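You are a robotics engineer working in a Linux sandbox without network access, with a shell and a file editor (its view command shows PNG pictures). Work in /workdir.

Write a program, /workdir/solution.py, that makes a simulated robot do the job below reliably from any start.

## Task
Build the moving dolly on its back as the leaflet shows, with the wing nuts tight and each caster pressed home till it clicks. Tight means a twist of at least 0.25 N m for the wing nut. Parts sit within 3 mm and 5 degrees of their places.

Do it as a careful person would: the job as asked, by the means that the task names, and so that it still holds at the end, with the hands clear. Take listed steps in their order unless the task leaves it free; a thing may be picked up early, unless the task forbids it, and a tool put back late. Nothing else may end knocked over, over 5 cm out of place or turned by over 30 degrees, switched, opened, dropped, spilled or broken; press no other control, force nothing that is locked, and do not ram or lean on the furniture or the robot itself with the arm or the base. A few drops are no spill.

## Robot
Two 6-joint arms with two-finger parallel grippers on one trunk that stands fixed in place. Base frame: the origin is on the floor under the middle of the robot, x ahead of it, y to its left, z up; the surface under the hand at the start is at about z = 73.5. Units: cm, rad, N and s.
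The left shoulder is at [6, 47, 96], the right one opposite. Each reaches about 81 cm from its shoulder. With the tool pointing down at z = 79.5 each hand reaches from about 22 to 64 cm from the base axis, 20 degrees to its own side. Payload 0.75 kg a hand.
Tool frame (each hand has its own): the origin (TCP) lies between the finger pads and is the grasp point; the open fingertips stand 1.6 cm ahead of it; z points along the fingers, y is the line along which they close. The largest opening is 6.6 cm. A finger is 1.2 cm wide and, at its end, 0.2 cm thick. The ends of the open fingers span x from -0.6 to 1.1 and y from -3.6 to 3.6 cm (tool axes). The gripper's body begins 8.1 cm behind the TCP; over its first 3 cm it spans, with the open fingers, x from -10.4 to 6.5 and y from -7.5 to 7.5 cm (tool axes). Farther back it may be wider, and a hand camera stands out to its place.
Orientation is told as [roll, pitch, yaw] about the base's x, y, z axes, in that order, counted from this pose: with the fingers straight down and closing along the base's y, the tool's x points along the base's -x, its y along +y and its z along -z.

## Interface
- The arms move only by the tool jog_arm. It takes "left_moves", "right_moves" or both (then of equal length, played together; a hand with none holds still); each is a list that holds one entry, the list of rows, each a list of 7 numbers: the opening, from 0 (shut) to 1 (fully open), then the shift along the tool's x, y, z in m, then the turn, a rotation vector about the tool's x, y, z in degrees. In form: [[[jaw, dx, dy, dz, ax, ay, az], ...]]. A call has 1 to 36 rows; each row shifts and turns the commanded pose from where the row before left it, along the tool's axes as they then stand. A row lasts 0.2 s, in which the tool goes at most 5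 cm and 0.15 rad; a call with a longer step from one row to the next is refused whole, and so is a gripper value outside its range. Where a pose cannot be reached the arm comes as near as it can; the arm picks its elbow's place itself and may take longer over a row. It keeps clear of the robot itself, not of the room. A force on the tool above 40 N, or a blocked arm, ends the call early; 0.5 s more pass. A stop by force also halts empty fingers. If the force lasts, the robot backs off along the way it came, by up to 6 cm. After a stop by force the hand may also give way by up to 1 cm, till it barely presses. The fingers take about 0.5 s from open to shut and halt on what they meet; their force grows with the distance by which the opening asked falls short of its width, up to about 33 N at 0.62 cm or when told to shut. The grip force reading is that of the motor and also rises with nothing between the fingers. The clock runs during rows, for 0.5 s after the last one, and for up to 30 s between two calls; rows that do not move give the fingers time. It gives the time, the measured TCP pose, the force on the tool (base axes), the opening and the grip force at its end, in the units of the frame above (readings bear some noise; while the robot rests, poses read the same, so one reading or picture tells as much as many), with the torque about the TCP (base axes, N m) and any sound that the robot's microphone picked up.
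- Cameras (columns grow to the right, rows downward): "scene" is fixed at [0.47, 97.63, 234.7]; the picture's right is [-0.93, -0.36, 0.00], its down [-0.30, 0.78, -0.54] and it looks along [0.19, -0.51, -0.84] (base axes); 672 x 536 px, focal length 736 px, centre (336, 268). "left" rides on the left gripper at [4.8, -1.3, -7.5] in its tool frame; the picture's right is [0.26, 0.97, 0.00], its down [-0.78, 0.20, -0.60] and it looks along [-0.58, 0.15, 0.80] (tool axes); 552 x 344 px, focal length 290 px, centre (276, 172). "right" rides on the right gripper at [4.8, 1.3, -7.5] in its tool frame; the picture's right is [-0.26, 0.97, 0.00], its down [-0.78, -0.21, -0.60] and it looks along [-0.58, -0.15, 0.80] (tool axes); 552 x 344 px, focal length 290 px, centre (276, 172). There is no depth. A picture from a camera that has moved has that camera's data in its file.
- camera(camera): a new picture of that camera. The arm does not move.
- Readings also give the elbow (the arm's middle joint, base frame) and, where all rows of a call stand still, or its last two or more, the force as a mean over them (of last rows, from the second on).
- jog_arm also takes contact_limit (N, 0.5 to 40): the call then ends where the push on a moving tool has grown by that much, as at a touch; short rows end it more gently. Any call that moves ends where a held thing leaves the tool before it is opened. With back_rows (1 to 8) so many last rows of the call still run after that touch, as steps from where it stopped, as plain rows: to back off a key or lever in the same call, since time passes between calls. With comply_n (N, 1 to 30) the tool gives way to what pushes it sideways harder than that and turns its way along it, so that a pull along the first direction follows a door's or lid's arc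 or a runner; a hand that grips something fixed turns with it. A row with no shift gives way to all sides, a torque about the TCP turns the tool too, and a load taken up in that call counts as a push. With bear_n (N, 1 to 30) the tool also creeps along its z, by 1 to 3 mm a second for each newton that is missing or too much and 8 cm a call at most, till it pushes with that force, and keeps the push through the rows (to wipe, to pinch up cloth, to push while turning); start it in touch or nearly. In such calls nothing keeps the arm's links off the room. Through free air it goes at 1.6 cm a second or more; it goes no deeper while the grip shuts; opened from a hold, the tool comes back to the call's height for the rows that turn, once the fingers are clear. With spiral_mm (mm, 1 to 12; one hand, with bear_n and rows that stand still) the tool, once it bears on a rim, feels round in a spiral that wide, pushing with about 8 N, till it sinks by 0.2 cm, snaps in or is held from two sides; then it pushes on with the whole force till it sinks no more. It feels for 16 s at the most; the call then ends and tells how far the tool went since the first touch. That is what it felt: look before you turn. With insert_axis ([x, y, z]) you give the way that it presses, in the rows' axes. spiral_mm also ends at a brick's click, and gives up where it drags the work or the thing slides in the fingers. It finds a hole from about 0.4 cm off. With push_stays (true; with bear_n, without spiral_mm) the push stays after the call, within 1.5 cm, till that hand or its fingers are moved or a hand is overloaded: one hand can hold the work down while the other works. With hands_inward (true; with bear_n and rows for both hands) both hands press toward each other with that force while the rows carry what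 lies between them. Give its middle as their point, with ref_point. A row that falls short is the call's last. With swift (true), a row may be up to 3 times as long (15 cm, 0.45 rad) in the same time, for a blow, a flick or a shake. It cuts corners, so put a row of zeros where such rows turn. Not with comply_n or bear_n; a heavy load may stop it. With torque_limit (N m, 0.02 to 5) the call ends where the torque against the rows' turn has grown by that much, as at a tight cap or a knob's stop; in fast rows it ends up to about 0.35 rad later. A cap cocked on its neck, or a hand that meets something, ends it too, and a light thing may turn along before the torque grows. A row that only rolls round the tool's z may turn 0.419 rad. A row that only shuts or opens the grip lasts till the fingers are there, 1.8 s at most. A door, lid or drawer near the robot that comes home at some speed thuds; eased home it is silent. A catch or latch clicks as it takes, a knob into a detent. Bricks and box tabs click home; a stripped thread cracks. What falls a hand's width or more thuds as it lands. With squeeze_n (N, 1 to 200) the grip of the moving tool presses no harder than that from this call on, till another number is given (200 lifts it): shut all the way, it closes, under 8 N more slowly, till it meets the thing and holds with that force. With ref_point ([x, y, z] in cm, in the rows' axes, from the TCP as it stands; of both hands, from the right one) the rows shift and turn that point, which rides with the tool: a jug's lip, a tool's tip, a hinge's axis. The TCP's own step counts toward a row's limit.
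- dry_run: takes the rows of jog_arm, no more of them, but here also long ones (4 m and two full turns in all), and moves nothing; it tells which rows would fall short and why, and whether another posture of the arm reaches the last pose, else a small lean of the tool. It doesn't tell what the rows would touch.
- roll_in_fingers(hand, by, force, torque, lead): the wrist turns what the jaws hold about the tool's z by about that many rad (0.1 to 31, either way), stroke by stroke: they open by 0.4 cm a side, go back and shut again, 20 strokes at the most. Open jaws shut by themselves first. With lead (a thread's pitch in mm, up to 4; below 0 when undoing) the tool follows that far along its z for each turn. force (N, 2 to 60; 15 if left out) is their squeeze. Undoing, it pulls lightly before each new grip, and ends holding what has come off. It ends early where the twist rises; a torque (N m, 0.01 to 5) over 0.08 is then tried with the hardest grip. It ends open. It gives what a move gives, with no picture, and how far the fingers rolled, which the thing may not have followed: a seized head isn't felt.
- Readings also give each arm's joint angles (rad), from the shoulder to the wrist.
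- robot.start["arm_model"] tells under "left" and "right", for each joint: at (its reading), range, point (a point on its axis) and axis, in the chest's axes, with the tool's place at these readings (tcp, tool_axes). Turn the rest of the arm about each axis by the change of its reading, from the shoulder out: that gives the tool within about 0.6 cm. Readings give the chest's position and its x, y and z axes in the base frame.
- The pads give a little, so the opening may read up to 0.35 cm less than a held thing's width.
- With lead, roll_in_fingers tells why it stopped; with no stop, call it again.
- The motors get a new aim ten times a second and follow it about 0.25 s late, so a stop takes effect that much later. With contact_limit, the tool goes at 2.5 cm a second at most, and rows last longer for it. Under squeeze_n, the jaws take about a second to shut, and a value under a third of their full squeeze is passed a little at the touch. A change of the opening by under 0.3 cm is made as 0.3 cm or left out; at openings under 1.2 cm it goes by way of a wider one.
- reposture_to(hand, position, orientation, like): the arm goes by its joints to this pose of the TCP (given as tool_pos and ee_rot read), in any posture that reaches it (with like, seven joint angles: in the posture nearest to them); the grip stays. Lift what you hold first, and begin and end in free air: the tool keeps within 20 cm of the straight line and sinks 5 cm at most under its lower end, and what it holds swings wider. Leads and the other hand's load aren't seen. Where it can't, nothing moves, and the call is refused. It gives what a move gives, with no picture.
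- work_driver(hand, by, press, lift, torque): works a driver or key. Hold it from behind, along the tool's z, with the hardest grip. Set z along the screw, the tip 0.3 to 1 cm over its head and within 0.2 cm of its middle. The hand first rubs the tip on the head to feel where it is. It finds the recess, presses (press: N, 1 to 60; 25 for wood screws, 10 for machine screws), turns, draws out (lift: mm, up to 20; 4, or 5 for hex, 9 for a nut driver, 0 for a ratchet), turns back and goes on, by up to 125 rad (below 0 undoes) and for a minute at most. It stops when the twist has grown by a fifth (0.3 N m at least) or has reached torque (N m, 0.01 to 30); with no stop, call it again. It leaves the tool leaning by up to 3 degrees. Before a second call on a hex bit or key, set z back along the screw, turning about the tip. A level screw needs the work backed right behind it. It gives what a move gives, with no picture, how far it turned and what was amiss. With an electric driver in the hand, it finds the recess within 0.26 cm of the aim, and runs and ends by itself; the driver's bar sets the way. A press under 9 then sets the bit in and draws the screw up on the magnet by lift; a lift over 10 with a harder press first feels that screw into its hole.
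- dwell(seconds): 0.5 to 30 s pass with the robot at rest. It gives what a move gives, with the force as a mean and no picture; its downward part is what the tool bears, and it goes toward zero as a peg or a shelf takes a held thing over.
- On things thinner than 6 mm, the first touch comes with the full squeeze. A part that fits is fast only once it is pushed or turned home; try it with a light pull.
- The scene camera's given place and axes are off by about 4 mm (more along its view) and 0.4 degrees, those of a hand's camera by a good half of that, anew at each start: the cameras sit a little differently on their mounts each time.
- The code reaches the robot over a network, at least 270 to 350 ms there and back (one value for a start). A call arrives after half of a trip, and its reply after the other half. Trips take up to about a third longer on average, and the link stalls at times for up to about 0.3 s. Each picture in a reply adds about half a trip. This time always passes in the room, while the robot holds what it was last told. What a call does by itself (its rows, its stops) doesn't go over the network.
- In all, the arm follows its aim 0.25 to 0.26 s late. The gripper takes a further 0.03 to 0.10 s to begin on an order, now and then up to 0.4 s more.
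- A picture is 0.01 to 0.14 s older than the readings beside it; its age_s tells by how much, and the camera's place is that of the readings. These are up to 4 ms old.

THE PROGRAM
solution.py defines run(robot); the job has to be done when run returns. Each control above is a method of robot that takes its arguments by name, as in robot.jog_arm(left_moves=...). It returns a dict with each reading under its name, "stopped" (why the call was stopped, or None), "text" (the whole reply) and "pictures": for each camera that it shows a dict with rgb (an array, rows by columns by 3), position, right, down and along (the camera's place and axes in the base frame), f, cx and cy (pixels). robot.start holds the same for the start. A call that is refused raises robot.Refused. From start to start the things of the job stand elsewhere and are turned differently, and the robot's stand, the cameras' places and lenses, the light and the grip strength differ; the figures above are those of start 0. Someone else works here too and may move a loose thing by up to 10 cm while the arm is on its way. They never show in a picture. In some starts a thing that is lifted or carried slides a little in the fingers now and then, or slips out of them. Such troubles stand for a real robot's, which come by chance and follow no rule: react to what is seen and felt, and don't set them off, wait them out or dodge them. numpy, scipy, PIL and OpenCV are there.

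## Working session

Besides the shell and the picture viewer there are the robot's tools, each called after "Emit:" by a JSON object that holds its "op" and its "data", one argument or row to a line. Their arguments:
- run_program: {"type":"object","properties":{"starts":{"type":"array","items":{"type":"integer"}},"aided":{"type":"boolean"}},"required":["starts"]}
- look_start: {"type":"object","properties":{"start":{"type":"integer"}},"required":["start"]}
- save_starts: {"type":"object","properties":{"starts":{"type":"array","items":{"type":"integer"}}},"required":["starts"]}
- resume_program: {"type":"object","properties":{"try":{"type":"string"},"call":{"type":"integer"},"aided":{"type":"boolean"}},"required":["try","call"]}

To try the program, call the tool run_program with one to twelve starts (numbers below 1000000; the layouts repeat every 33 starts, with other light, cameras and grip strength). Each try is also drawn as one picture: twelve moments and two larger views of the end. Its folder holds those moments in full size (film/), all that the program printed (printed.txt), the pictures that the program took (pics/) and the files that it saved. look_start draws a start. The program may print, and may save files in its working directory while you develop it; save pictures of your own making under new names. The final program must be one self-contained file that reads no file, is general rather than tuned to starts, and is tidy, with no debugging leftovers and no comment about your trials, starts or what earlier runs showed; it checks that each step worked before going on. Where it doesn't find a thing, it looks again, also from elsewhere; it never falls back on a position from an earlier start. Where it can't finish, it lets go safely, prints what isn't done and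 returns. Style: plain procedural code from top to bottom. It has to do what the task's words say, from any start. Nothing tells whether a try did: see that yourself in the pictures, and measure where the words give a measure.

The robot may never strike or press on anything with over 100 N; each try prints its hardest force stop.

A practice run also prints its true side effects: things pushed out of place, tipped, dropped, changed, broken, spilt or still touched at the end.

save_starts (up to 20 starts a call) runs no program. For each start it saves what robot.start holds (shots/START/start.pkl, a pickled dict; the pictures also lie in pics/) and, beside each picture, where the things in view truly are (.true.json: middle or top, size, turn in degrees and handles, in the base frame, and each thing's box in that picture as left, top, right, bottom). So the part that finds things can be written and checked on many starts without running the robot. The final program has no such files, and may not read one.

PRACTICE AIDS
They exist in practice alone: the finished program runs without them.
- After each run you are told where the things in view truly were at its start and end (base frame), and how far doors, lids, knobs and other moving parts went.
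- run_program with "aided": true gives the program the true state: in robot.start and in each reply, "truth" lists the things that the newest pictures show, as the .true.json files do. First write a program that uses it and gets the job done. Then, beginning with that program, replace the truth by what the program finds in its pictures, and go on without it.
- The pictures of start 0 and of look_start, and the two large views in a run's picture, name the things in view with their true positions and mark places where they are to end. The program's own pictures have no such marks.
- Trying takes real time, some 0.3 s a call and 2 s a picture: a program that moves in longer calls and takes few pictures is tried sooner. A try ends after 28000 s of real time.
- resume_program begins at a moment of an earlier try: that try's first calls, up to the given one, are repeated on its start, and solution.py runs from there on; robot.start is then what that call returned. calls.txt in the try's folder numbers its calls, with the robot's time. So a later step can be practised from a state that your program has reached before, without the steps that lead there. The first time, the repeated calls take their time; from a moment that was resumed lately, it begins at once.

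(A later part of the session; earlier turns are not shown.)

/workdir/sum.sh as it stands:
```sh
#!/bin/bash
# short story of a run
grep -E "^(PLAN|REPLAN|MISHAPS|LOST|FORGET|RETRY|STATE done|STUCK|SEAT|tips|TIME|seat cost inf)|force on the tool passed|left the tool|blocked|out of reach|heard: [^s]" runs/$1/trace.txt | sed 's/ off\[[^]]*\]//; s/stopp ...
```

Emit:
{"op": "run_program", "data": {
  "starts": [44,46,49,62,63,64,45,48],
  "aided": true
}}

```text
start 44: the program ran to its end; ended at 2145 s after 1022 calls; force stops 0; side effects: none; picture: runs/033_start44/film.png
truly, at the start (base frame, cm): dolly deck middle [43.8, 3.4, 76.1], turned -86.0 degrees; dolly spine middle [21.6, 11.6, 74.3], turned -91.0 degrees; dolly rail middle [43.1, 28.6, 75.7], turned -84.0 degrees; dolly rail middle [53.3, 45.4, 75.7], turned -145.0 degrees; bumper ring middle [54.2, -28.4, 74.2], turned -8.0 degrees; bumper ring middle [23.8, -28.6, 74.2], turned 6.0 degrees; bumper ring middle [64.3, -26.1, 74.2], turned -111.0 degrees; bumper ring middle [67.0, -46.4, 74.2], turned 8.0 degrees; wing nut middle [55.1, -21.4, 74.7], turned -164.0 degrees; stem caster middle [38.3, -30.5, 75.2], turned 11.0 degrees; wing nut middle [47.5, -30.9, 74.7], turned 11.0 degrees; stem caster middle [38.1, -48.0, 75.1], turned 56.0 degrees; wing nut middle [45.3, -21.8, 74.7], turned -92.0 degrees; stem caster middle [37.3, -21.1, 75.1], turned -91.0 degrees; wing nut middle [23.0, -21.1, 74.7], turned 30.0 degrees; stem caster middle [69.2, -35.8, 75.1], turned -31.0 degrees
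truly, at the end (base frame, cm): dolly deck middle [43.7, 3.4, 76.1], turned -87.0 degrees; dolly spine middle [43.7, 3.3, 76.1], turned -87.0 degrees; dolly rail middle [42.8, 19.9, 77.5], turned 93.0 degrees; dolly rail middle [44.7, -13.2, 77.5], turned -87.0 degrees; bumper ring middle [54.9, -12.7, 78.8], turned -93.0 degrees; bumper ring middle [34.3, -13.7, 78.8], turned 26.0 degrees; bumper ring middle [53.2, 20.4, 78.8], turned -147.0 degrees; bumper ring middle [32.6, 19.3, 78.8], turned 117.0 degrees; wing nut middle [48.8, -13.0, 79.3], turned -111.0 degrees; stem caster middle [52.3, 21.1, 81.4], turned 138.0 degrees; wing nut middle [40.4, -13.4, 79.3], turned 100.0 degrees; stem caster middle [54.0, -12.4, 81.4], turned 170.0 degrees; wing nut middle [46.9, 20.2, 79.3], turned -168.0 degrees; stem caster middle [33.7, -14.5, 81.4], turned -131.0 degrees; wing nut middle [38.5, 19.7, 79.3], turned -169.0 degrees; stem caster middle [31.5, 19.2, 81.4], turned -177.0 degrees
The dolly is built.

start 46: the program ran to its end; ended at 2450 s after 1064 calls; force stops 0; side effects: none; picture: runs/033_start46/film.png
truly, at the start (base frame, cm): dolly deck middle [43.1, 2.6, 76.1], turned -98.0 degrees; dolly spine middle [22.8, 2.3, 74.3], turned -91.0 degrees; dolly rail middle [33.6, 29.2, 75.7], turned -82.0 degrees; dolly rail middle [56.3, 41.0, 75.7], turned 97.0 degrees; bumper ring middle [23.4, -25.4, 74.2], turned 168.0 degrees; bumper ring middle [38.7, -30.2, 74.2], turned -102.0 degrees; bumper ring middle [46.6, -30.4, 74.2], turned -87.0 degrees; bumper ring middle [55.1, -26.6, 74.2], turned -62.0 degrees; wing nut middle [36.2, -22.0, 74.7], turned 8.0 degrees; stem caster middle [27.1, -46.5, 75.1], turned 13.0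 degrees; wing nut middle [45.9, -22.4, 74.7], turned -175.0 degrees; stem caster middle [39.1, -42.7, 78.6], turned 56.0 degrees; wing nut middle [71.1, -25.6, 74.7], turned 170.0 degrees; stem caster middle [46.3, -47.2, 75.2], turned 50.0 degrees; wing nut middle [68.1, -36.0, 74.7], turned 174.0 degrees; stem caster middle [56.5, -50.4, 75.2], turned 156.0 degrees
truly, at the end (base frame, cm): dolly deck middle [42.9, 2.6, 76.1], turned -97.0 degrees; dolly spine middle [42.9, 2.6, 76.1], turned 82.0 degrees; dolly rail middle [45.1, 19.0, 77.5], turned -98.0 degrees; dolly rail middle [40.8, -13.8, 77.5], turned 83.0 degrees; bumper ring middle [34.8, 20.3, 78.8], turned 86.0 degrees; bumper ring middle [55.3, 17.6, 78.8], turned 43.0 degrees; bumper ring middle [51.1, -15.1, 78.8], turned 41.0 degrees; bumper ring middle [30.6, -12.5, 78.8], turned -155.0 degrees; wing nut middle [36.6, -13.3, 79.3], turned 105.0 degrees; stem caster middle [29.8, -13.2, 81.4], turned -142.0 degrees; wing nut middle [44.9, -14.4, 79.3], turned -74.0 degrees; stem caster middle [50.2, -15.7, 81.4], turned -142.0 degrees; wing nut middle [40.9, 19.6, 79.3], turned 15.0 degrees; stem caster middle [35.5, 21.2, 81.4], turned 52.0 degrees; wing nut middle [49.3, 18.5, 79.3], turned -179.0 degrees; stem caster middle [54.3, 18.0, 81.4], turned 159.0 degrees
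The dolly is built.

start 49: the program ran to its end; ended at 1801 s after 894 calls; force stops 0; side effects: none; picture: runs/033_start49/film.png
truly, at the start (base frame, cm): dolly deck middle [44.8, 11.4, 76.1], turned -94.0 degrees; dolly spine middle [26.3, 14.2, 74.3], turned -92.0 degrees; dolly rail middle [36.8, 38.6, 75.7], turned -95.0 degrees; dolly rail middle [33.9, 48.9, 75.7], turned -81.0 degrees; bumper ring middle [27.4, -22.8, 74.2], turned 176.0 degrees; bumper ring middle [35.9, -24.0, 74.2], turned -89.0 degrees; bumper ring middle [56.3, -13.9, 74.2], turned -113.0 degrees; bumper ring middle [56.8, -22.4, 74.2], turned -104.0 degrees; stem caster middle [24.4, -38.9, 75.1], turned -15.0 degrees; wing nut middle [35.5, -15.9, 74.7], turned 167.0 degrees; stem caster middle [70.6, -28.9, 75.1], turned 53.0 degrees; wing nut middle [40.2, -45.4, 74.7], turned -64.0 degrees; stem caster middle [53.0, -42.3, 75.1], turned 30.0 degrees; wing nut middle [70.8, -15.1, 74.7], turned -46.0 degrees; stem caster middle [47.0, -15.8, 75.1], turned 144.0 degrees; caster stand middle [42.5, -33.0, 75.2], turned -90.0 degrees
truly, at the end (base frame, cm): dolly deck middle [44.9, 11.3, 76.1], turned -94.0 degrees; dolly spine middle [44.9, 11.3, 76.1], turned -94.0 degrees; dolly rail middle [43.8, -5.3, 77.5], turned 87.0 degrees; dolly rail middle [46.0, 27.9, 77.5], turned -94.0 degrees; bumper ring middle [56.4, 27.1, 78.8], turned -20.0 degrees; bumper ring middle [54.1, -5.8, 78.8], turned 7.0 degrees; bumper ring middle [35.8, 28.5, 78.8], turned -2.0 degrees; bumper ring middle [33.5, -4.7, 78.8], turned 133.0 degrees; wing nut middle [50.2, 27.6, 79.3], turned -53.0 degrees; stem caster middle [55.6, 27.9, 81.4], turned 133.0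 degrees; wing nut middle [47.9, -5.5, 79.3], turned -90.0 degrees; stem caster middle [34.8, 28.8, 81.4], turned 163.0 degrees; wing nut middle [39.5, -5.0, 79.3], turned 81.0 degrees; stem caster middle [53.1, -5.9, 81.4], turned 177.0 degrees; wing nut middle [41.8, 28.2, 79.3], turned 45.0 degrees; stem caster middle [32.8, -5.3, 81.4], turned -137.0 degrees
The dolly is built.

start 62: the program ran to its end; ended at 1822 s after 844 calls; force stops 1, the hardest at 40 N; side effects: none; picture: runs/033_start62/film.png
truly, at the start (base frame, cm): dolly deck middle [41.0, 4.1, 76.1], turned -90.0 degrees; dolly spine middle [24.3, 3.7, 74.3], turned -89.0 degrees; dolly rail middle [38.1, 27.8, 75.7], turned -91.0 degrees; dolly rail middle [48.6, 44.6, 75.7], turned 149.0 degrees; bumper ring middle [26.3, -21.9, 74.2], turned -77.0 degrees; bumper ring middle [38.1, -26.4, 74.2], turned -71.0 degrees; bumper ring middle [47.4, -27.7, 74.2], turned -8.0 degrees; bumper ring middle [64.5, -23.2, 74.2], turned -137.0 degrees; wing nut middle [47.2, -19.3, 74.7], turned -11.0 degrees; stem caster middle [27.2, -41.7, 75.2], turned -10.0 degrees; wing nut middle [40.0, -18.3, 74.7], turned -8.0 degrees; stem caster middle [47.9, -46.1, 75.1], turned 57.0 degrees; wing nut middle [60.6, -45.5, 74.7], turned -34.0 degrees; stem caster middle [37.0, -46.8, 75.1], turned -145.0 degrees; wing nut middle [57.2, -24.3, 74.7], turned -108.0 degrees; stem caster middle [69.3, -34.3, 75.1], turned 161.0 degrees
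truly, at the end (base frame, cm): dolly deck middle [41.0, 4.1, 76.1], turned -90.0 degrees; dolly spine middle [41.0, 4.1, 76.1], turned -90.0 degrees; dolly rail middle [41.1, 20.8, 77.5], turned 90.0 degrees; dolly rail middle [41.0, -12.5, 77.5], turned 90.0 degrees; bumper ring middle [51.4, 20.7, 78.8], turned -1.0 degrees; bumper ring middle [30.6, -12.5, 78.8], turned -96.0 degrees; bumper ring middle [51.3, -12.4, 78.8], turned 145.0 degrees; bumper ring middle [30.8, 20.8, 78.8], turned -31.0 degrees; wing nut middle [45.3, 20.7, 79.3], turned 38.0 degrees; stem caster middle [30.2, -13.3, 81.4], turned -121.0 degrees; wing nut middle [36.9, 20.8, 79.3], turned 5.0 degrees; stem caster middle [50.3, -12.5, 81.4], turned -179.0 degrees; wing nut middle [45.1, -12.5, 79.3], turned 123.0 degrees; stem caster middle [52.4, 20.7, 81.4], turned 1.0 degrees; wing nut middle [36.7, -12.4, 79.3], turned -92.0 degrees; stem caster middle [31.6, 20.1, 81.4], turned -44.0 degrees
The dolly is built.

start 63: the program ran to its end; ended at 1778 s after 827 calls; force stops 0; side effects: none; picture: runs/033_start63/film.png
truly, at the start (base frame, cm): dolly deck middle [42.4, 0.5, 76.1], turned -94.0 degrees; dolly spine middle [22.1, 4.9, 74.3], turned -93.0 degrees; dolly rail middle [41.2, 25.3, 75.7], turned -95.0 degrees; dolly rail middle [41.0, 43.4, 75.7], turned -116.0 degrees; bumper ring middle [27.2, -34.7, 74.2], turned -87.0 degrees; bumper ring middle [35.8, -25.6, 74.2], turned 1.0 degrees; bumper ring middle [64.9, -36.0, 74.2], turned -71.0 degrees; bumper ring middle [57.0, -33.9, 74.2], turned -87.0 degrees; wing nut middle [23.4, -19.7, 74.7], turned -73.0 degrees; stem caster middle [25.8, -45.3, 75.2], turned -1.0 degrees;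 wing nut middle [50.3, -33.9, 74.7], turned 4.0 degrees; stem caster middle [63.5, -45.8, 75.1], turned -176.0 degrees; wing nut middle [60.8, -54.3, 74.7], turned 135.0 degrees; stem caster middle [42.7, -51.4, 75.1], turned 60.0 degrees; wing nut middle [36.4, -34.1, 74.7], turned -86.0 degrees; stem caster middle [46.1, -26.2, 75.1], turned 64.0 degrees
truly, at the end (base frame, cm): dolly deck middle [42.4, 0.4, 76.1], turned -94.0 degrees; dolly spine middle [42.3, 0.4, 76.1], turned -94.0 degrees; dolly rail middle [43.6, 16.9, 77.5], turned -95.0 degrees; dolly rail middle [41.1, -16.2, 77.5], turned -94.0 degrees; bumper ring middle [53.8, 16.1, 78.8], turned 72.0 degrees; bumper ring middle [31.0, -15.5, 78.8], turned -22.0 degrees; bumper ring middle [33.4, 17.8, 78.8], turned -67.0 degrees; bumper ring middle [51.5, -16.9, 78.8], turned -33.0 degrees; wing nut middle [39.5, 17.3, 79.3], turned 25.0 degrees; stem caster middle [50.4, -17.2, 81.4], turned -169.0 degrees; wing nut middle [45.3, -16.5, 79.3], turned 126.0 degrees; stem caster middle [53.5, 17.0, 81.4], turned 115.0 degrees; wing nut middle [37.0, -15.8, 79.3], turned -90.0 degrees; stem caster middle [29.9, -15.9, 81.4], turned -153.0 degrees; wing nut middle [47.8, 16.6, 79.3], turned -170.0 degrees; stem caster middle [32.4, 18.0, 81.4], turned 161.0 degrees
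The dolly is built.

start 64: the program ran to its end; ended at 2289 s after 1120 calls; force stops 1, the hardest at 40 N; side effects: none; picture: runs/033_start64/film.png
truly, at the start (base frame, cm): dolly deck middle [44.9, 5.3, 76.1], turned -94.0 degrees; dolly spine middle [27.0, 3.1, 74.3], turned -93.0 degrees; dolly rail middle [38.3, 30.2, 75.7], turned -91.0 degrees; dolly rail middle [54.0, 46.6, 75.7], turned 30.0 degrees; bumper ring middle [24.2, -31.5, 74.2], turned -91.0 degrees; bumper ring middle [33.8, -28.6, 74.2], turned -69.0 degrees; bumper ring middle [65.5, -28.0, 74.2], turned -35.0 degrees; bumper ring middle [71.0, -37.9, 74.2], turned -84.0 degrees; wing nut middle [34.8, -20.1, 74.7], turned 102.0 degrees; stem caster middle [27.5, -42.9, 75.2], turned -130.0 degrees; stem caster middle [35.3, -43.8, 75.2], turned 65.0 degrees; wing nut middle [56.7, -47.8, 74.7], turned -5.0 degrees; stem caster middle [46.2, -37.0, 78.6], turned 90.0 degrees; wing nut middle [57.5, -26.0, 74.7], turned -17.0 degrees; stem caster middle [45.6, -24.2, 75.1], turned 177.0 degrees; caster stand middle [42.5, -38.0, 75.2], turned -90.0 degrees
truly, at the end (base frame, cm): dolly deck middle [44.6, 5.3, 76.1], turned -95.0 degrees; dolly spine middle [44.6, 5.3, 76.1], turned -95.0 degrees; dolly rail middle [45.9, 21.8, 77.5], turned 85.0 degrees; dolly rail middle [43.3, -11.2, 77.5], turned 85.0 degrees; bumper ring middle [33.0, -10.4, 78.8], turned -86.0 degrees; bumper ring middle [53.5, -11.9, 78.8], turned 165.0 degrees; bumper ring middle [56.3, 21.0, 78.8], turned -91.0 degrees; bumper ring middle [35.6, 22.7, 78.8], turned 48.0 degrees; wing nut middle [47.4, -11.6, 79.3], turned 101.0 degrees; stem caster middle [55.7, 21.9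, 81.4], turned 116.0 degrees; wing nut middle [41.7, 22.2, 79.3], turned 43.0 degrees; stem caster middle [34.8, 23.1, 81.4], turned 148.0 degrees; wing nut middle [50.1, 21.5, 79.3], turned 12.0 degrees; stem caster middle [53.3, -13.0, 81.4], turned -109.0 degrees; wing nut middle [39.0, -10.9, 79.3], turned 115.0 degrees; stem caster middle [32.5, -11.2, 81.4], turned -124.0 degrees
The dolly is built.

start 45: the program ran to its end; ended at 1821 s after 870 calls; force stops 0; side effects: none; picture: runs/033_start45/film.png
truly, at the start (base frame, cm): dolly deck middle [47.5, 4.7, 76.1], turned -85.0 degrees; dolly spine middle [29.7, 5.8, 74.3], turned -92.0 degrees; dolly rail middle [45.4, 34.5, 75.7], turned -84.0 degrees; dolly rail middle [46.4, 44.4, 75.7], turned 84.0 degrees; bumper ring middle [32.9, -30.0, 74.2], turned -95.0 degrees; bumper ring middle [41.5, -30.5, 74.2], turned -94.0 degrees; bumper ring middle [56.6, -29.2, 74.2], turned 180.0 degrees; bumper ring middle [73.2, -36.8, 74.2], turned 93.0 degrees; wing nut middle [26.4, -18.8, 74.7], turned -98.0 degrees; stem caster middle [53.6, -46.8, 75.1], turned 80.0 degrees; wing nut middle [66.0, -29.1, 74.7], turned 41.0 degrees; stem caster middle [35.7, -48.2, 75.1], turned -87.0 degrees; wing nut middle [55.7, -20.5, 74.7], turned -37.0 degrees; stem caster middle [42.1, -21.2, 75.1], turned -5.0 degrees; wing nut middle [73.7, -29.1, 74.7], turned 58.0 degrees; stem caster middle [50.4, -28.5, 75.1], turned -83.0 degrees
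truly, at the end (base frame, cm): dolly deck middle [47.4, 4.6, 76.1], turned -86.0 degrees; dolly spine middle [47.5, 4.5, 76.1], turned 94.0 degrees; dolly rail middle [48.7, -12.0, 77.5], turned -85.0 degrees; dolly rail middle [46.2, 21.1, 77.5], turned 95.0 degrees; bumper ring middle [56.5, 22.0, 78.8], turned 107.0 degrees; bumper ring middle [38.3, -12.8, 78.8], turned -156.0 degrees; bumper ring middle [58.9, -11.2, 78.8], turned -98.0 degrees; bumper ring middle [35.9, 20.3, 78.8], turned -110.0 degrees; wing nut middle [44.5, -12.3, 79.3], turned -118.0 degrees; stem caster middle [55.6, 22.4, 81.4], turned 153.0 degrees; wing nut middle [50.4, 21.4, 79.3], turned -172.0 degrees; stem caster middle [36.5, 19.5, 81.4], turned -55.0 degrees; wing nut middle [52.9, -11.7, 79.3], turned 91.0 degrees; stem caster middle [58.0, -11.3, 81.4], turned -176.0 degrees; wing nut middle [42.0, 20.8, 79.3], turned -153.0 degrees; stem caster middle [37.5, -12.9, 81.4], turned -175.0 degrees
The dolly is built.

start 48: the program ran to its end; ended at 1974 s after 910 calls; force stops 0; side effects: none; picture: runs/033_start48/film.png
truly, at the start (base frame, cm): dolly deck middle [44.1, -6.0, 76.1], turned -86.0 degrees; dolly spine middle [23.9, -5.8, 74.3], turned -83.0 degrees; dolly rail middle [45.7, 22.6, 75.7], turned 72.0 degrees; dolly rail middle [44.3, 40.1, 75.7], turned 77.0 degrees; bumper ring middle [39.3, -39.9, 74.2], turned 19.0 degrees; bumper ring middle [70.7, -42.1, 74.2], turned 118.0 degrees; bumper ring middle [47.0, -31.3, 74.2], turned -42.0 degrees; bumper ring middle [56.2, -38.8, 74.2], turned -6.0 degrees; wing nut middle [61.6, -55.1, 74.7], turned 80.0 degrees; stem caster middle [33.9, -51.7, 77.6], turned 76.0 degrees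; wing nut middle [40.1, -29.5, 74.7], turned -87.0 degrees; stem caster middle [24.1, -55.2, 75.1], turned 17.0 degrees; wing nut middle [25.9, -35.2, 74.7], turned 119.0 degrees; stem caster middle [36.9, -59.2, 75.1], turned 77.0 degrees; wing nut middle [63.2, -37.1, 74.7], turned 177.0 degrees; stem caster middle [32.4, -30.8, 75.1], turned -100.0 degrees
truly, at the end (base frame, cm): dolly deck middle [43.9, -6.1, 76.1], turned -87.0 degrees; dolly spine middle [43.8, -6.1, 76.1], turned 93.0 degrees; dolly rail middle [44.8, -22.7, 77.5], turned -87.0 degrees; dolly rail middle [43.0, 10.5, 77.5], turned -87.0 degrees; bumper ring middle [53.2, 11.1, 78.8], turned -171.0 degrees; bumper ring middle [32.6, 9.9, 78.8], turned 143.0 degrees; bumper ring middle [34.5, -23.4, 78.8], turned -102.0 degrees; bumper ring middle [55.1, -22.1, 78.8], turned 48.0 degrees; wing nut middle [49.0, -22.4, 79.3], turned -106.0 degrees; stem caster middle [54.2, -22.7, 81.4], turned -145.0 degrees; wing nut middle [38.8, 10.3, 79.3], turned 175.0 degrees; stem caster middle [35.3, -22.8, 81.4], turned 34.0 degrees; wing nut middle [47.2, 10.7, 79.3], turned -157.0 degrees; stem caster middle [52.3, 11.0, 81.4], turned -176.0 degrees; wing nut middle [40.6, -22.9, 79.3], turned -120.0 degrees; stem caster middle [32.0, 9.2, 81.4], turned -133.0 degrees
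The dolly is built.
```

```bash
cd /workdir && for s in 44 46 49 62 63 64 45 48; do echo "== $s"; ./sum.sh 033_start$s | grep -v -E "^(PLAN|done)" | cut -c1-110 | head -14; done
```

```text
== 44
FORGET spine [21. 11.28 74.31]
 l249 [22.34 16.26 79.16] w3.69/0 F[1 1 2] Mz-0.02 [0.9 0.6] left hand out of reach, approached as far as the 
RETRY
 r514 [49.18 -12.55 81.43] w0.00/26 F[-0 0 1] Mz-0.03 [0.9 0.9] the held thing left the tool
LOST nut
MISHAPS 1
FORGET ring [ 66.18 -46.75 74.2 ]
MISHAPS 1
MISHAPS 1
STUCK ring [ 66.65 -46.66 73.74]
tips right 2.1161665236066893 11.999999999999966
MISHAPS 1
STUCK ring [ 61.41 -44.3 73.72]
tips right 1.2343985023482875 0.0
== 46
FORGET caster [ 43.5 -48.3 75.47]
FORGET spine [22.2 2.05 74.31]
FORGET spine [23.05 2.03 76.18]
STUCK spine [22.04 2.16 74.11]
tips right 0.5109572219089153 0.0
MISHAPS 1
RETRY
LOST ring
MISHAPS 1
MISHAPS 1
REPLAN
MISHAPS 1
REPLAN
MISHAPS 1
== 49
RETRY
REPLAN
MISHAPS 1
MISHAPS 1
TIME cpu 150 jog 1854 camera 133
== 62
FORGET nut [ 40.06 -18.46 73.51]
FORGET nut [ 47.8 -19.28 73.7 ]
 r1038 [40.18 -18.77 75.44] w1.42/33 F[-2 -1 0] Mz0.03 [0.4 -0.3] the force on the tool passed its limit at 40
REPLAN
MISHAPS 1
TIME cpu 169 jog 1741 camera 144
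== 63
FORGET stand [43.38 26.54 73.5 ]
FORGET nut [ 62.06 -53.68 73.51]
 l247 [23.07 7.60 79.47] w4.42/0 F[-1 2 3] Mz0.01 [1.0 0.3] left hand out of reach, approached as far as the a
TIME cpu 155 jog 1753 camera 129
== 64
RETRY
FORGET nut [ 56.36 -47.46 73.51]
MISHAPS 1
 r472 [47.59 -11.48 80.69] w1.48/33 F[5 4 1] Mz-0.09 [0.3 1.1] the force on the tool passed its limit at 40 N 
MISHAPS 1
FORGET nut [ 56.86 -47.54 73.51]
MISHAPS 2
FORGET nut [ 56.75 -47.61 73.51]
MISHAPS 3
FORGET nut [ 56.67 -47.57 73.51]
MISHAPS 4
FORGET ring [ 70.77 -37.9 74.2 ]
MISHAPS 1
MISHAPS 2
== 45
 r332 [37.07 -4.29 84.33] w0.00/23 F[4 5 1] Mz0.02 [0.8 1.3] the held thing left the tool
LOST rail
MISHAPS 1
TIME cpu 161 jog 1790 camera 131
== 48
RETRY
seat cost inf
MISHAPS 1
MISHAPS 1
MISHAPS 1
TIME cpu 222 jog 1897 camera 133
```

```bash
cd /workdir && cat src/p1_geometry.py src/p2_shapes.py src/p3_vision.py | cut -c1-220
```

```text
"""Builds the moving dolly: spine, two rails, four wing nuts, four bumper rings, four casters.

Lengths are in cm and angles in rad; a pose is a 4 x 4 matrix in the base frame.
"""
from itertools import accumulate

import cv2
import numpy as np
from numpy.linalg import inv
from scipy.optimize import least_squares
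from scipy.spatial import ConvexHull, cKDTree
from scipy.spatial.transform import Rotation

PI = np.pi
TABLE_Z = 73.5
SIDE = {'left': 1, 'right': -1}
RANDOM = np.random.default_rng(0)
STATE = {}


# ---------------------------------------------------------------- poses

def unit(v):
    return v / np.maximum(np.linalg.norm(v, axis=-1, keepdims=True), 1e-9)


def shift(x=0.0, y=0.0, z=0.0):
    x, y, z = np.broadcast_arrays(x, y, z)
    T = np.tile(np.eye(4), x.shape + (1, 1))
    T[..., 0, 3], T[..., 1, 3], T[..., 2, 3] = x, y, z
    return T


def spin(i, j, angle):
    T = np.tile(np.eye(4), np.shape(angle) + (1, 1))
    T[..., i, i] = T[..., j, j] = np.cos(angle)
    T[..., j, i], T[..., i, j] = np.sin(angle), -np.sin(angle)
    return T


def rx(angle):
    return spin(1, 2, angle)


def ry(angle):
    return spin(2, 0, angle)


def rz(angle):
    return spin(0, 1, angle)


HALF_TURNS, ALL_ROUND = rz(np.array([0, PI])), rz(np.arange(24) * PI / 12)


def frame(R, place):
    T = np.eye(4)
    T[:3, :3], T[:3, 3] = R, place
    return T


def apply(T, points):
    points = np.asarray(points, float)
    moved = points @ np.swapaxes(T[..., :3, :3], -1, -2)
    return moved + (T[..., :3, 3] if points.ndim == 1 else T[..., None, :3, 3])


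def motion(six):
    """The pose for a shift and a rotation vector."""
    return frame(Rotation.from_rotvec(six[3:]).as_matrix(), six[:3])


def six_of(T):
    return np.concatenate([T[..., :3, 3], Rotation.from_matrix(T[..., :3, :3]).as_rotvec()], axis=-1)


def level_at(T):
    """The base's axes at the place of T."""
    return shift(*T[:3, 3])


def yaw_of(T):
    return np.arctan2(T[1, 0], T[0, 0])


def lean_of(T):
    return np.arccos(np.clip(T[..., 2, 2], -1, 1))


def apart(A, B):
    return np.linalg.norm(A[..., :3, 3] - B[..., :3, 3], axis=-1)


def line(A, B, step):
    """Poses from A (left out) to B, at most step apart."""
    six = six_of(inv(A) @ B)
    n = int(max(np.linalg.norm(six[:3]) / step, np.linalg.norm(six[3:]) / 0.08)) + 1
    return np.array([A @ motion(six * k / n) for k in range(1, n + 1)])


# ---------------------------------------------------------------- the arms' kinematics

DOWN = ry(PI)
UPPER_ARM, FOREARM, HAND = (5.95, 0, 30), 30, 19.98
JOINT_LOW = np.array([-2.0, -1.5, 0.44, -1.9, 0.25, -2.98])
JOINT_HIGH = np.array([2.0, 1.19, 2.85, 1.9, 2.12, 2.98])


def chain(hand, q):
    """The frames of the six links: two at the shoulder, one at the elbow, two at the wrist, and the tool's."""
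    s, q = -SIDE[hand], np.moveaxis(np.asarray(q), -1, 0)
    return list(accumulate([shift(6, 47 * SIDE[hand], 96) @ rz(s * q[0]), ry(q[1]), shift(*UPPER_ARM) @ ry(q[2]),
                            shift(z=FOREARM) @ rz(s * q[3]), ry(q[4]), rz(s * q[5]) @ shift(z=HAND)], np.matmul))


def forward(hand, q):
    """The tool's pose as the motors tell it."""
    return chain(hand, q)[-1]


def inverse(hand, T):
    """Joint angles with the elbow up and the wrist bent down; out of reach, the elbow comes out straight."""
    s = -SIDE[hand]
    wrist = T[..., :3, 3] - HAND * T[..., :3, 2] - [6, 47 * SIDE[hand], 96]
    waist, out, up = np.arctan2(wrist[..., 1], wrist[..., 0]), np.hypot(wrist[..., 0], wrist[..., 1]), wrist[..., 2]
    upper, crook = np.linalg.norm(UPPER_ARM), np.arctan2(UPPER_ARM[0], UPPER_ARM[2])
    bend = np.arccos(np.clip((out ** 2 + up ** 2 - upper ** 2 - FOREARM ** 2) / (2 * upper * FOREARM), -1, 1))
    shoulder = np.arctan2(out, up) - np.arctan2(FOREARM * np.sin(bend), upper + FOREARM * np.cos(bend)) - crook
    M = ry(-shoulder - bend - crook) @ rz(-waist) @ T
    return np.stack([s * waist, shoulder, bend + crook, s * np.arctan2(M[..., 1, 2], M[..., 0, 2]), lean_of(M),
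                     s * np.arctan2(M[..., 2, 1], -M[..., 2, 0])], axis=-1)


def tool_at(hand, q, errors=None):
    """The tool's true pose. The errors are: joint zeros (6), the arm's foot (3), the tool on its flange (6)."""
    errors = STATE[hand]['errors'] if errors is None else errors
    return shift(*errors[6:9]) @ forward(hand, q + errors[:6]) @ motion(errors[9:])


def joints_for(hand, T):
    errors = STATE[hand]['errors']
    return inverse(hand, shift(*-errors[6:9]) @ T @ inv(motion(errors[9:]))) - errors[:6]


def in_range(q):
    return ((q > JOINT_LOW) & (q < JOINT_HIGH)).all(axis=-1)


def tool_of(hand):
    return tool_at(hand, STATE[hand]['q'])


# ---------------------------------------------------------------- the shapes of things, as convex solids

TABLE, PINE, TEAK, BLUE, RED, STEEL, TYRE, HUB, HOLE, ROBOT, PEG, PAPER = range(12)
# Each material against the table: log brightness, red over green, green over blue.
TINT = np.array([[0, 0, 0], [-.15, .17, .38], [-.75, .38, .42], [-.5, -.5, -.5], [-.8, 1.0, -.05], [-.25, -.03, -.05],
                 [-1.1, -.05, -.08], [-.1, 0, 0], [-1.7, .3, .1], [-1.6, 0, 0], [-.5, .15, .25], [0, 0.02, 0.08]])
NO_POINTS = np.zeros((0, 3))
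ON_EDGE = rx(PI / 2)

DECK_TOP, STUD_X, STUD_Y, STUD_TOP, PEG_X, PEG_TOP = 1.8, 16.63, 4.2, 5.25, 8.52, 3.06
RAIL_TOP, BOSS_Y, BOSS_TOP = 2.8, 10.36, 4.2
WHEEL, STEM, COLLAR = (1.41, 0, 3.72), 2.82, 0.14
STAND_TOP, STAND_HOLES = 3.4, (-11.15, -3.7, 3.7, 11.15)
LEAFLET_HALF, LEAFLET_HEIGHT, LEAFLET_SLOPE = 21.0, 26.6, 0.545
PLATFORM_X, PLATFORM_Z = 17.5, 83.7


def solid(corners, stuff, points=NO_POINTS, ways=NO_POINTS, cone=None):
    """A convex body, with points on its edges and the ways these edges run."""
    planes = ConvexHull(corners).equations
    planes = planes[np.unique(planes.round(4), axis=0, return_index=True)[1]]
    mid = (corners.min(0) + corners.max(0)) / 2
    return dict(corners=corners, planes=planes, stuff=stuff, mid=mid, size=np.linalg.norm(corners - mid, axis=1).max(),
                points=points, ways=ways, cone=cone)


def loft(lower, upper, stuff, T=np.eye(4), gap=0.4):
    lower, upper = apply(T, lower), apply(T, upper)
    points, ways = [], []
    for a, b in [*zip(lower, np.roll(lower, 1, 0)), *zip(upper, np.roll(upper, 1, 0)), *zip(lower, upper)]:
        n = max(1, round(np.linalg.norm(b - a) / gap))
        points += [a + (b - a) * (k + 0.5) / n for k in range(n)]
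        ways += [unit(b - a)] * n
    return [solid(np.vstack([lower, upper]), stuff, np.array(points), np.array(ways))]


def prism(corners, z0, z1, stuff, T=np.eye(4), gap=0.4):
    return loft([(*p, z0) for p in corners], [(*p, z1) for p in corners], stuff, T, gap)


def block(x0, x1, y0, y1, z0, z1, stuff, gap=0.5):
    return prism([(x0, y0), (x1, y0), (x1, y1), (x0, y1)], z0, z1, stuff, gap=gap)


def turned(profile, stuff, T=np.eye(4), n=24):
    """A body of revolution from its (radius, height) profile."""
    around = T @ rz(np.arange(n) * 2 * PI / n)
    solids = []
    for k, ((r0, z0), (r1, z1)) in enumerate(zip(profile, profile[1:])):
        rims = np.vstack([apply(around, [r0, 0, z0]), apply(around, [r1, 0, z1])])
        first = n if k or z1 - z0 < 0.03 else 0
        solids.append(solid(rims, stuff, rims[first:], np.tile(around[:, :3, 1], (2, 1))[first:],
                            (T, r0, z0, r1, z1) if z1 - z0 > 0.1 else None))
    return solids


def spot(x, y, z, radius, stuff=HOLE, n=16):
    return turned([(radius, z - 0.01), (radius, z + 0.01)], stuff, shift(x, y), n)


def deck_shape():
    shape = block(-19, 19, -12.5, 12.5, 0, DECK_TOP, PINE, 0.8)
    clear = shape[0]['points'][:, 2] > 0
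    shape[0].update(points=shape[0]['points'][clear], ways=shape[0]['ways'][clear])
    for x in (-1, 1):
        shape += turned([(0.365, DECK_TOP), (0.365, PEG_TOP - 0.3), (0.28, PEG_TOP)], PEG, shift(x * PEG_X), 12)
        for y in (-1, 1):
            shape += turned([(0.33, DECK_TOP), (0.33, STUD_TOP)], STEEL, shift(x * STUD_X, y * STUD_Y), 12)
    return shape


def spine_shape():
    shape = block(-18.8, 18.8, -1.5, 1.5, -0.8, 0.8, BLUE)
    return shape + [s for x in (-PEG_X, PEG_X) for z in (-0.8, 0.8) for s in spot(x, 0, z, 0.43)]


def rail_shape():
    shape = (block(-2.29, 2.29, -1.6, 1.6, 1.66, RAIL_TOP, TEAK) + block(-2.29, 2.29, 1.6, 12.52, 0, RAIL_TOP, TEAK)
             + block(-2.29, 2.29, -12.52, -1.6, 0, RAIL_TOP, TEAK))
    for y in (-1, 1):
        shape += spot(0, y * STUD_Y, RAIL_TOP, 0.46) + spot(0, y * STUD_Y, 0, 0.46) + spot(0, y * BOSS_Y, 0, 0.53)
        shape += turned([(1.11, RAIL_TOP), (1.11, BOSS_TOP - 0.02)], TEAK, shift(0, y * BOSS_Y))
        shape += spot(0, y * BOSS_Y, BOSS_TOP - 0.01, 1.12, STEEL, 24) + spot(0, y * BOSS_Y, BOSS_TOP, 0.53)
    return shape


def nut_shape():
    shape = turned([(1.22, 0), (1.22, 0.19)], STEEL) + turned([(0.86, 0.19), (0.77, 1.2)], STEEL, n=20)
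    wing = np.array([(0.75, 0.1), (2.09, 1.19), (2.12, 2.17), (1.72, 2.52), (1.21, 2.31), (0.69, 1.2)])
    for side in (-1, 1):
        shape += prism(wing * [side, 1], -0.17, 0.17, STEEL, ON_EDGE, 0.25)
    return shape + spot(0, 0, 1.2, 0.43) + spot(0, 0, 0, 0.43)


def ring_shape(n=24):
    wall = [(1.25, 0, -0.7), (2.54, 0, -0.7), (2.8, 0, -0.31), (2.8, 0, 0.31), (2.54, 0, 0.7), (1.25, 0, 0.7)]
    shape = []
    for k in range(n):
        here, there = rz(k * 2 * PI / n), rz((k + 1) * 2 * PI / n)
        shape.append(solid(np.vstack([apply(here, wall), apply(there, wall)]), RED, apply(here, wall),
                           np.tile(here[:3, 1], (len(wall), 1))))
    return shape


def caster_shape():
    axle = shift(*WHEEL) @ ON_EDGE
    shape = turned([(2.1, -0.95), (2.5, -0.6), (2.5, 0.6), (2.1, 0.95)], TYRE, axle, 40)
    shape += turned([(1.62, -1), (1.62, 1)], HUB, axle, 32)
    shape += turned([(0.34, -STEM), (0.535, 0.29 - STEM), (0.535, 0)], STEEL, n=16)
    shape += turned([(1.7, 0), (1.905, 0.2), (1.905, 0.71), (1.7, 0.91)], STEEL, n=48)
    fork = [(-1.3, 0.91), (1.32, 0.91), (2.21, 3.61), (1.91, 4.41), (0.91, 4.41)]
    for side in (-1, 1):
        shape += prism(fork, side * 1.11, side * 1.3, STEEL, ON_EDGE, 0.3)
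    return shape


def stand_shape():
    return block(-3, 3, -14, 14, 0, STAND_TOP, PINE, 0.7) + [s for y in STAND_HOLES for s in spot(0, y, STAND_TOP, 0.55)]


def finger_shape(side):
    mirror = np.array([1, side, 1])
    tip = np.array([(-0.19, 0, 1.59), (0.78, 0, 1.59), (0.78, 0.2, 1.59), (-0.19, 0.2, 1.59)])
    root = np.array([(-2.31, 0.58, -4.3), (1.98, 0.58, -4.3), (1.98, 2.78, -4.3), (-2.31, 2.78, -4.3)])
    shape = loft(root * mirror, tip * mirror, ROBOT, gap=0.15)
    for profile in (((-2.31, -4.3), (2.3, -4.3), (-1.5, -8), (1, -8)),
                    ((2.3, -4.2), (3.1, -4.8), (3.35, -5.3), (3.25, -5.9), (2.7, -6.4), (1, -8), (0, -5))):
        shape.append(solid(np.array([(x, y, z) for x, z in profile for y in (0.7, 2.5)]) * mirror, ROBOT))
    return shape


def leaflet_shape():
    top = LEAFLET_SLOPE * LEAFLET_HEIGHT
    return prism([(0, 0), (0.1, 0), (top + 0.1, LEAFLET_HEIGHT), (top, LEAFLET_HEIGHT)], -LEAFLET_HALF, LEAFLET_HALF, PAPER, ON_EDGE, 1.0)


SHAPES = dict(deck=deck_shape(), spine=spine_shape(), rail=rail_shape(), nut=nut_shape(), ring=ring_shape(),
              caster=caster_shape(), stand=stand_shape(), leaflet=leaflet_shape(), finger=finger_shape(1), thumb=finger_shape(-1),
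              link=block(-4.5, 6.5, -5.5, 5.5, -4, 33, ROBOT, 50), palm=block(-10.5, 7, -7.5, 7.5, -22, -4, ROBOT, 50),
              foot=block(-9, 9, -9, 9, -13, 3, ROBOT, 50), platform=block(-20, PLATFORM_X, -60, 60, 76.4, PLATFORM_Z, ROBOT, 200))
CORNERS = {kind: np.vstack([s['corners'] for s in shape]) for kind, shape in SHAPES.items()}
RADIUS = {kind: np.linalg.norm(corners, axis=1).max() for kind, corners in CORNERS.items()}


def new_thing(kind, T):
    return dict(kind=kind, T=T, seat=None, held=None, name=object())


def fingers_at(tool, width):
    return [new_thing('finger', tool @ shift(0, width / 2)), new_thing('thumb', tool @ shift(0, -width / 2))]


def all_of(kind):
    return [thing for thing in STATE['things'] if thing['kind'] == kind]


def without(things, *gone):
    """The things but for the given ones; a trial copy of a thing stands for the thing itself."""
    return [t for t in things if not any(t['name'] is g['name'] for g in gone)]


def others_than(*gone):
    return without(STATE['things'], *gone)


# ---------------------------------------------------------------- fitting shapes to the edges in pictures

OPPONENT = np.array([[.33, .34, .33], [2, -2, 0], [0, 2, -2.]])


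def square(R):
    u, _, v = np.linalg.svd(R)
    return u @ v


def view_of(picture):
    axes = np.array([picture['right'], picture['down'], picture['along']]).T
    return dict(T=frame(square(axes), picture['position']), f=picture['f'], robot=[],
                centre=np.array([picture['cx'], picture['cy']]) - 0.5, rgb=picture['rgb'],
                image=cv2.GaussianBlur(picture['rgb'].astype(np.float32), (0, 0), 0.6))


def project(view, points):
    p = apply(inv(view['T']), points)
    return p[..., :2] / np.maximum(p[..., 2:], 1e-3) * view['f'] + view['centre']


def rays_of(view, pixels):
    flat = (np.asarray(pixels, float) - view['centre']) / view['f']
    return unit(np.concatenate([flat, np.ones(flat.shape[:-1] + (1,))], axis=-1)) @ view['T'][:3, :3].T


def aimed_at(rays, mid, size):
    return np.flatnonzero(rays @ mid > np.sqrt(mid @ mid - size ** 2)) if mid @ mid > size ** 2 else np.arange(len(rays))


def cast(eye, rays, things):
    """For each ray the depth, material, face normal and number of the thing that it meets first."""
    depth, stuff = np.full(len(rays), 1e4), np.full(len(rays), TABLE)
    face, owner = np.zeros((len(rays), 3)), np.full(len(rays), -1)
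    for k, thing in enumerate(things):
        near = aimed_at(rays, thing['T'][:3, 3] - eye, RADIUS[thing['kind']])
        origin, ways = apply(inv(thing['T']), eye), rays[near] @ thing['T'][:3, :3]
        for s in SHAPES[thing['kind']] if len(near) else []:
            some = aimed_at(ways, s['mid'] - origin, s['size'])
            if not len(some):
                continue
            slope = ways[some] @ s['planes'][:, :3].T + 1e-12
            at = -(s['planes'][:, :3] @ origin + s['planes'][:, 3]) / slope
            entries = np.where(slope < 0, at, -1e9)
            first, entry, some = entries.argmax(1), entries.max(1), near[some]
            hit = (entry < np.where(slope > 0, at, 1e9).min(1)) & (entry > 0) & (entry < depth[some])
            some = some[hit]
            depth[some], stuff[some], owner[some] = entry[hit], s['stuff'], k
            face[some] = s['planes'][first[hit], :3] @ thing['T'][:3, :3].T
    return depth, stuff, face, owner


def outline(thing, eye):
    """Points on a thing's edges and on the limbs of its round bodies, with the ways these run."""
    points, ways = [], []
    for s in SHAPES[thing['kind']]:
        points.append(s['points'])
        ways.append(s['ways'])
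        if s['cone']:
            T, r0, z0, r1, z1 = s['cone']
            x, y, z = apply(inv(thing['T'] @ T), eye)
            half = np.arccos(np.clip((r0 + (r1 - r0) * (z - z0) / (z1 - z0)) / np.hypot(x, y), -1, 1))
            n = max(1, round((z1 - z0) / 0.25))
            for a in np.arctan2(y, x) + np.array([half, -half]) if 0 < half < PI else []:
                low, high = apply(T, [[r0 * np.cos(a), r0 * np.sin(a), z0], [r1 * np.cos(a), r1 * np.sin(a), z1]])
                points.append(low + (high - low) * (np.arange(n)[:, None] + 0.5) / n)
                ways.append(np.tile(unit(high - low), (n, 1)))
    return apply(thing['T'], np.vstack(points)), np.vstack(ways) @ thing['T'][:3, :3].T


def edges(view, used, others, reach):
    """The visible edge points of the used things, and how well the picture shows such an edge across each."""
    eye, (height, width) = view['T'][:3, 3], view['image'].shape[:2]
    things = used + without(others + view['robot'], *used)
    lines = [outline(thing, eye) for thing in used]
    who = np.concatenate([np.full(len(points), k) for k, (points, _) in enumerate(lines)])
    points, ways = np.vstack([p for p, _ in lines]), np.vstack([w for _, w in lines])
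    pixels, depth = project(view, points), (points - eye) @ view['T'][:3, 2]
    along = project(view, points + 0.01 * ways) - pixels
    ok = (depth > 1) & (pixels > 3).all(1) & (pixels < [width - 4, height - 4]).all(1) & (abs(along).sum(1) > 1e-4)
    points, who, pixels, along, depth = points[ok], who[ok], pixels[ok], unit(along[ok]), depth[ok]
    across = along @ [[0, 1], [-1, 0]]
    probes = np.vstack([pixels + k * across for k in (0, -1.1, 1.1, -4, 4)])
    far, stuff, face, owner = (a.reshape(5, len(points), *a.shape[1:]) for a in cast(eye, rays_of(view, probes), things))
    fingers = used[0]['kind'] == 'finger'
    crease = ((face[1] * face[2]).sum(1) < 0.75) | (abs(far[1] - far[2]) > 0.6 + 0.02 * depth)
    ok = (far[0] > np.linalg.norm(points - eye, axis=1) - 0.12) & ((owner[1] == who) | (owner[2] == who))
    ok &= (stuff[1] != stuff[2]) if fingers else ((stuff[1] != stuff[2]) | crease) & (stuff != ROBOT).all(0)
    if not ok.any():
        return None
    points, who, pixels, along, depth, across = (a[ok] for a in (points, who, pixels, along, depth, across))
    before, after = stuff[1, ok], stuff[2, ok]
    track = pixels[:, None] + np.arange(-reach - 1, reach + 1.01, 0.5)[:, None] * across[:, None]
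    profile = sum(cv2.remap(view['image'], (track + k * along[:, None]).astype(np.float32), None, cv2.INTER_LINEAR,
                            borderMode=cv2.BORDER_REPLICATE) for k in (-1, 0, 1)) / 3
    slope = (profile[:, 2:] - profile[:, :-2]) / (cv2.blur(profile, (13, 1))[:, 1:-1] + 25) @ OPPONENT.T
    step = (TINT[after] - TINT[before]) * [1, 2, 2]
    step[((before == STEEL) | (after == STEEL)) & (abs(step[:, 0]) < 0.9) | (before + after == TABLE + PINE), 0] = 0
    sure = np.linalg.norm(step, axis=1) > 0.35
    see_through = ((before == HOLE) | (after == HOLE)) & bool(used[0]['held'])
    score = np.where((sure & ~see_through)[:, None], np.einsum('psc,pc->ps', slope, unit(step)), abs(slope[..., 0])).clip(0)
    pull = np.c_[across, -(across * (pixels - view['centre'])).sum(1) / view['f']] * (view['f'] / depth)[:, None]
    return dict(points=points, who=who, pixels=pixels, score=score, weight=np.where(sure, 1.0, 0.35),
                pull=pull @ view['T'][:3, :3].T)


def ridges(score, offsets, near, width):
    """For each edge point the best ridge of its score near a given offset: where it lies and how clear it is."""
    mid = score[:, 1:-1]
    strength = mid / (mid + 0.06) * (mid >= score[:, :-2]) * (mid > score[:, 2:])
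    j = (np.sqrt(mid) * strength * np.exp(-0.5 * ((offsets[1:-1] - near[:, None]) / width) ** 2)).argmax(1)
    i = np.arange(len(j))
    a, b, c = score[i, j], score[i, j + 1], score[i, j + 2]
    return offsets[j + 1] + 0.25 * (a - c) / np.minimum(a - 2 * b + c, -1e-9) * (strength[i, j] > 0), strength[i, j]


def rough_step(found, A, moved, reach):
    """A random search for the motion that lays the most edge points on edges of the picture."""
    soft = found['score'] / (found['score'] + 0.12) * found['weight'][:, None]
    pool, spread = np.zeros((1, A.shape[1])), 1.0
    for blur in (reach / 5, reach / 8, reach / 12, reach / 20):
        field = cv2.GaussianBlur(cv2.dilate(soft, np.ones((1, 2 * int(blur) + 1))), (0, 1), max(blur, 1.5))
        field[:, [0, -1]] = 0
        tries = np.vstack([pool, pool[RANDOM.integers(len(pool), size=1000)] + spread * RANDOM.normal(size=(1000, A.shape[1]))])
        at = np.clip(((tries @ A.T + reach + 0.5) * 2 + 0.5).astype(int), 0, field.shape[1] - 1)
        value = field[np.arange(len(A)), at].mean(1) - 0.002 * ((tries + moved) ** 2).sum(1)
        pool, spread = tries[np.argsort(-value)[:20]], spread * 0.4
    return pool[0]


def fit(views, used, others, freedoms, reaches=(8, 4, 2.5)):
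    """Moves the used things till their edges lie on those in the views.

    A freedom is (things that move together, frame of that motion, spread of its six parts). Each used thing gets
    its 'match' (the share of its visible edge that is found) and 'seen' (how much edge is visible).
    Returns the covariance of the motions, or None where too little is in view."""
    spread = np.concatenate([f[2] for f in freedoms])
    moved = np.zeros(len(spread))
    for thing in used:
        thing.update(match=0.0, seen=0.0)
    for reach in reaches:
        found = [e for e in (edges(view, used, others, reach) for view in views) if e]
        if sum(len(e['who']) for e in found) < 8:
            return None
        found = {key: np.concatenate([e[key] for e in found]) for key in found[0]}
        columns = []
        for members, P, _ in freedoms:
            moves = np.array([any(thing is m for m in members) for thing in used])[found['who'], None]
            columns += [moves * found['pull'] @ P[:3, :3],
                        moves * np.cross(found['points'] - P[:3, 3], found['pull']) @ P[:3, :3]]
        A, offsets = np.hstack(columns) * spread, np.arange(-reach - 0.5, reach + 0.51, 0.5)
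        x, width = np.zeros(len(spread)), reach / 2
        if reach > 12:
            x, width = rough_step(found, A, moved, reach), max(reach / 8, 1.5)
        for _ in range(6):
            at, strength = ridges(found['score'], offsets, A @ x, width)
            trust = found['weight'] * strength / (1 + ((at - A @ x) / (0.6 * width)) ** 2) ** 2 / max(width, 1) ** 2
            stiffness = (A.T * trust) @ A + np.eye(len(x))
            x, width = np.linalg.solve(stiffness, (A.T * trust) @ at - moved), max(width * 0.75, 0.8)
        moved += x
        for (members, P, _), six in zip(freedoms, (x * spread).reshape(-1, 6)):
            for thing in members:
                thing['T'] = P @ motion(six) @ inv(P) @ thing['T']
    good = (abs(at - A @ x) < 1.2) & (strength > 0.35)
    for k, thing in enumerate(used):
        weight = found['weight'] * (found['who'] == k)
        thing.update(seen=weight.sum(), match=(weight * good).sum() / max(weight.sum(), 1e-6))
    STATE['drawn'] = dict(pixels=found['pixels'], good=good)  # DEV
    return inv(stiffness) * np.outer(spread, spread)
```

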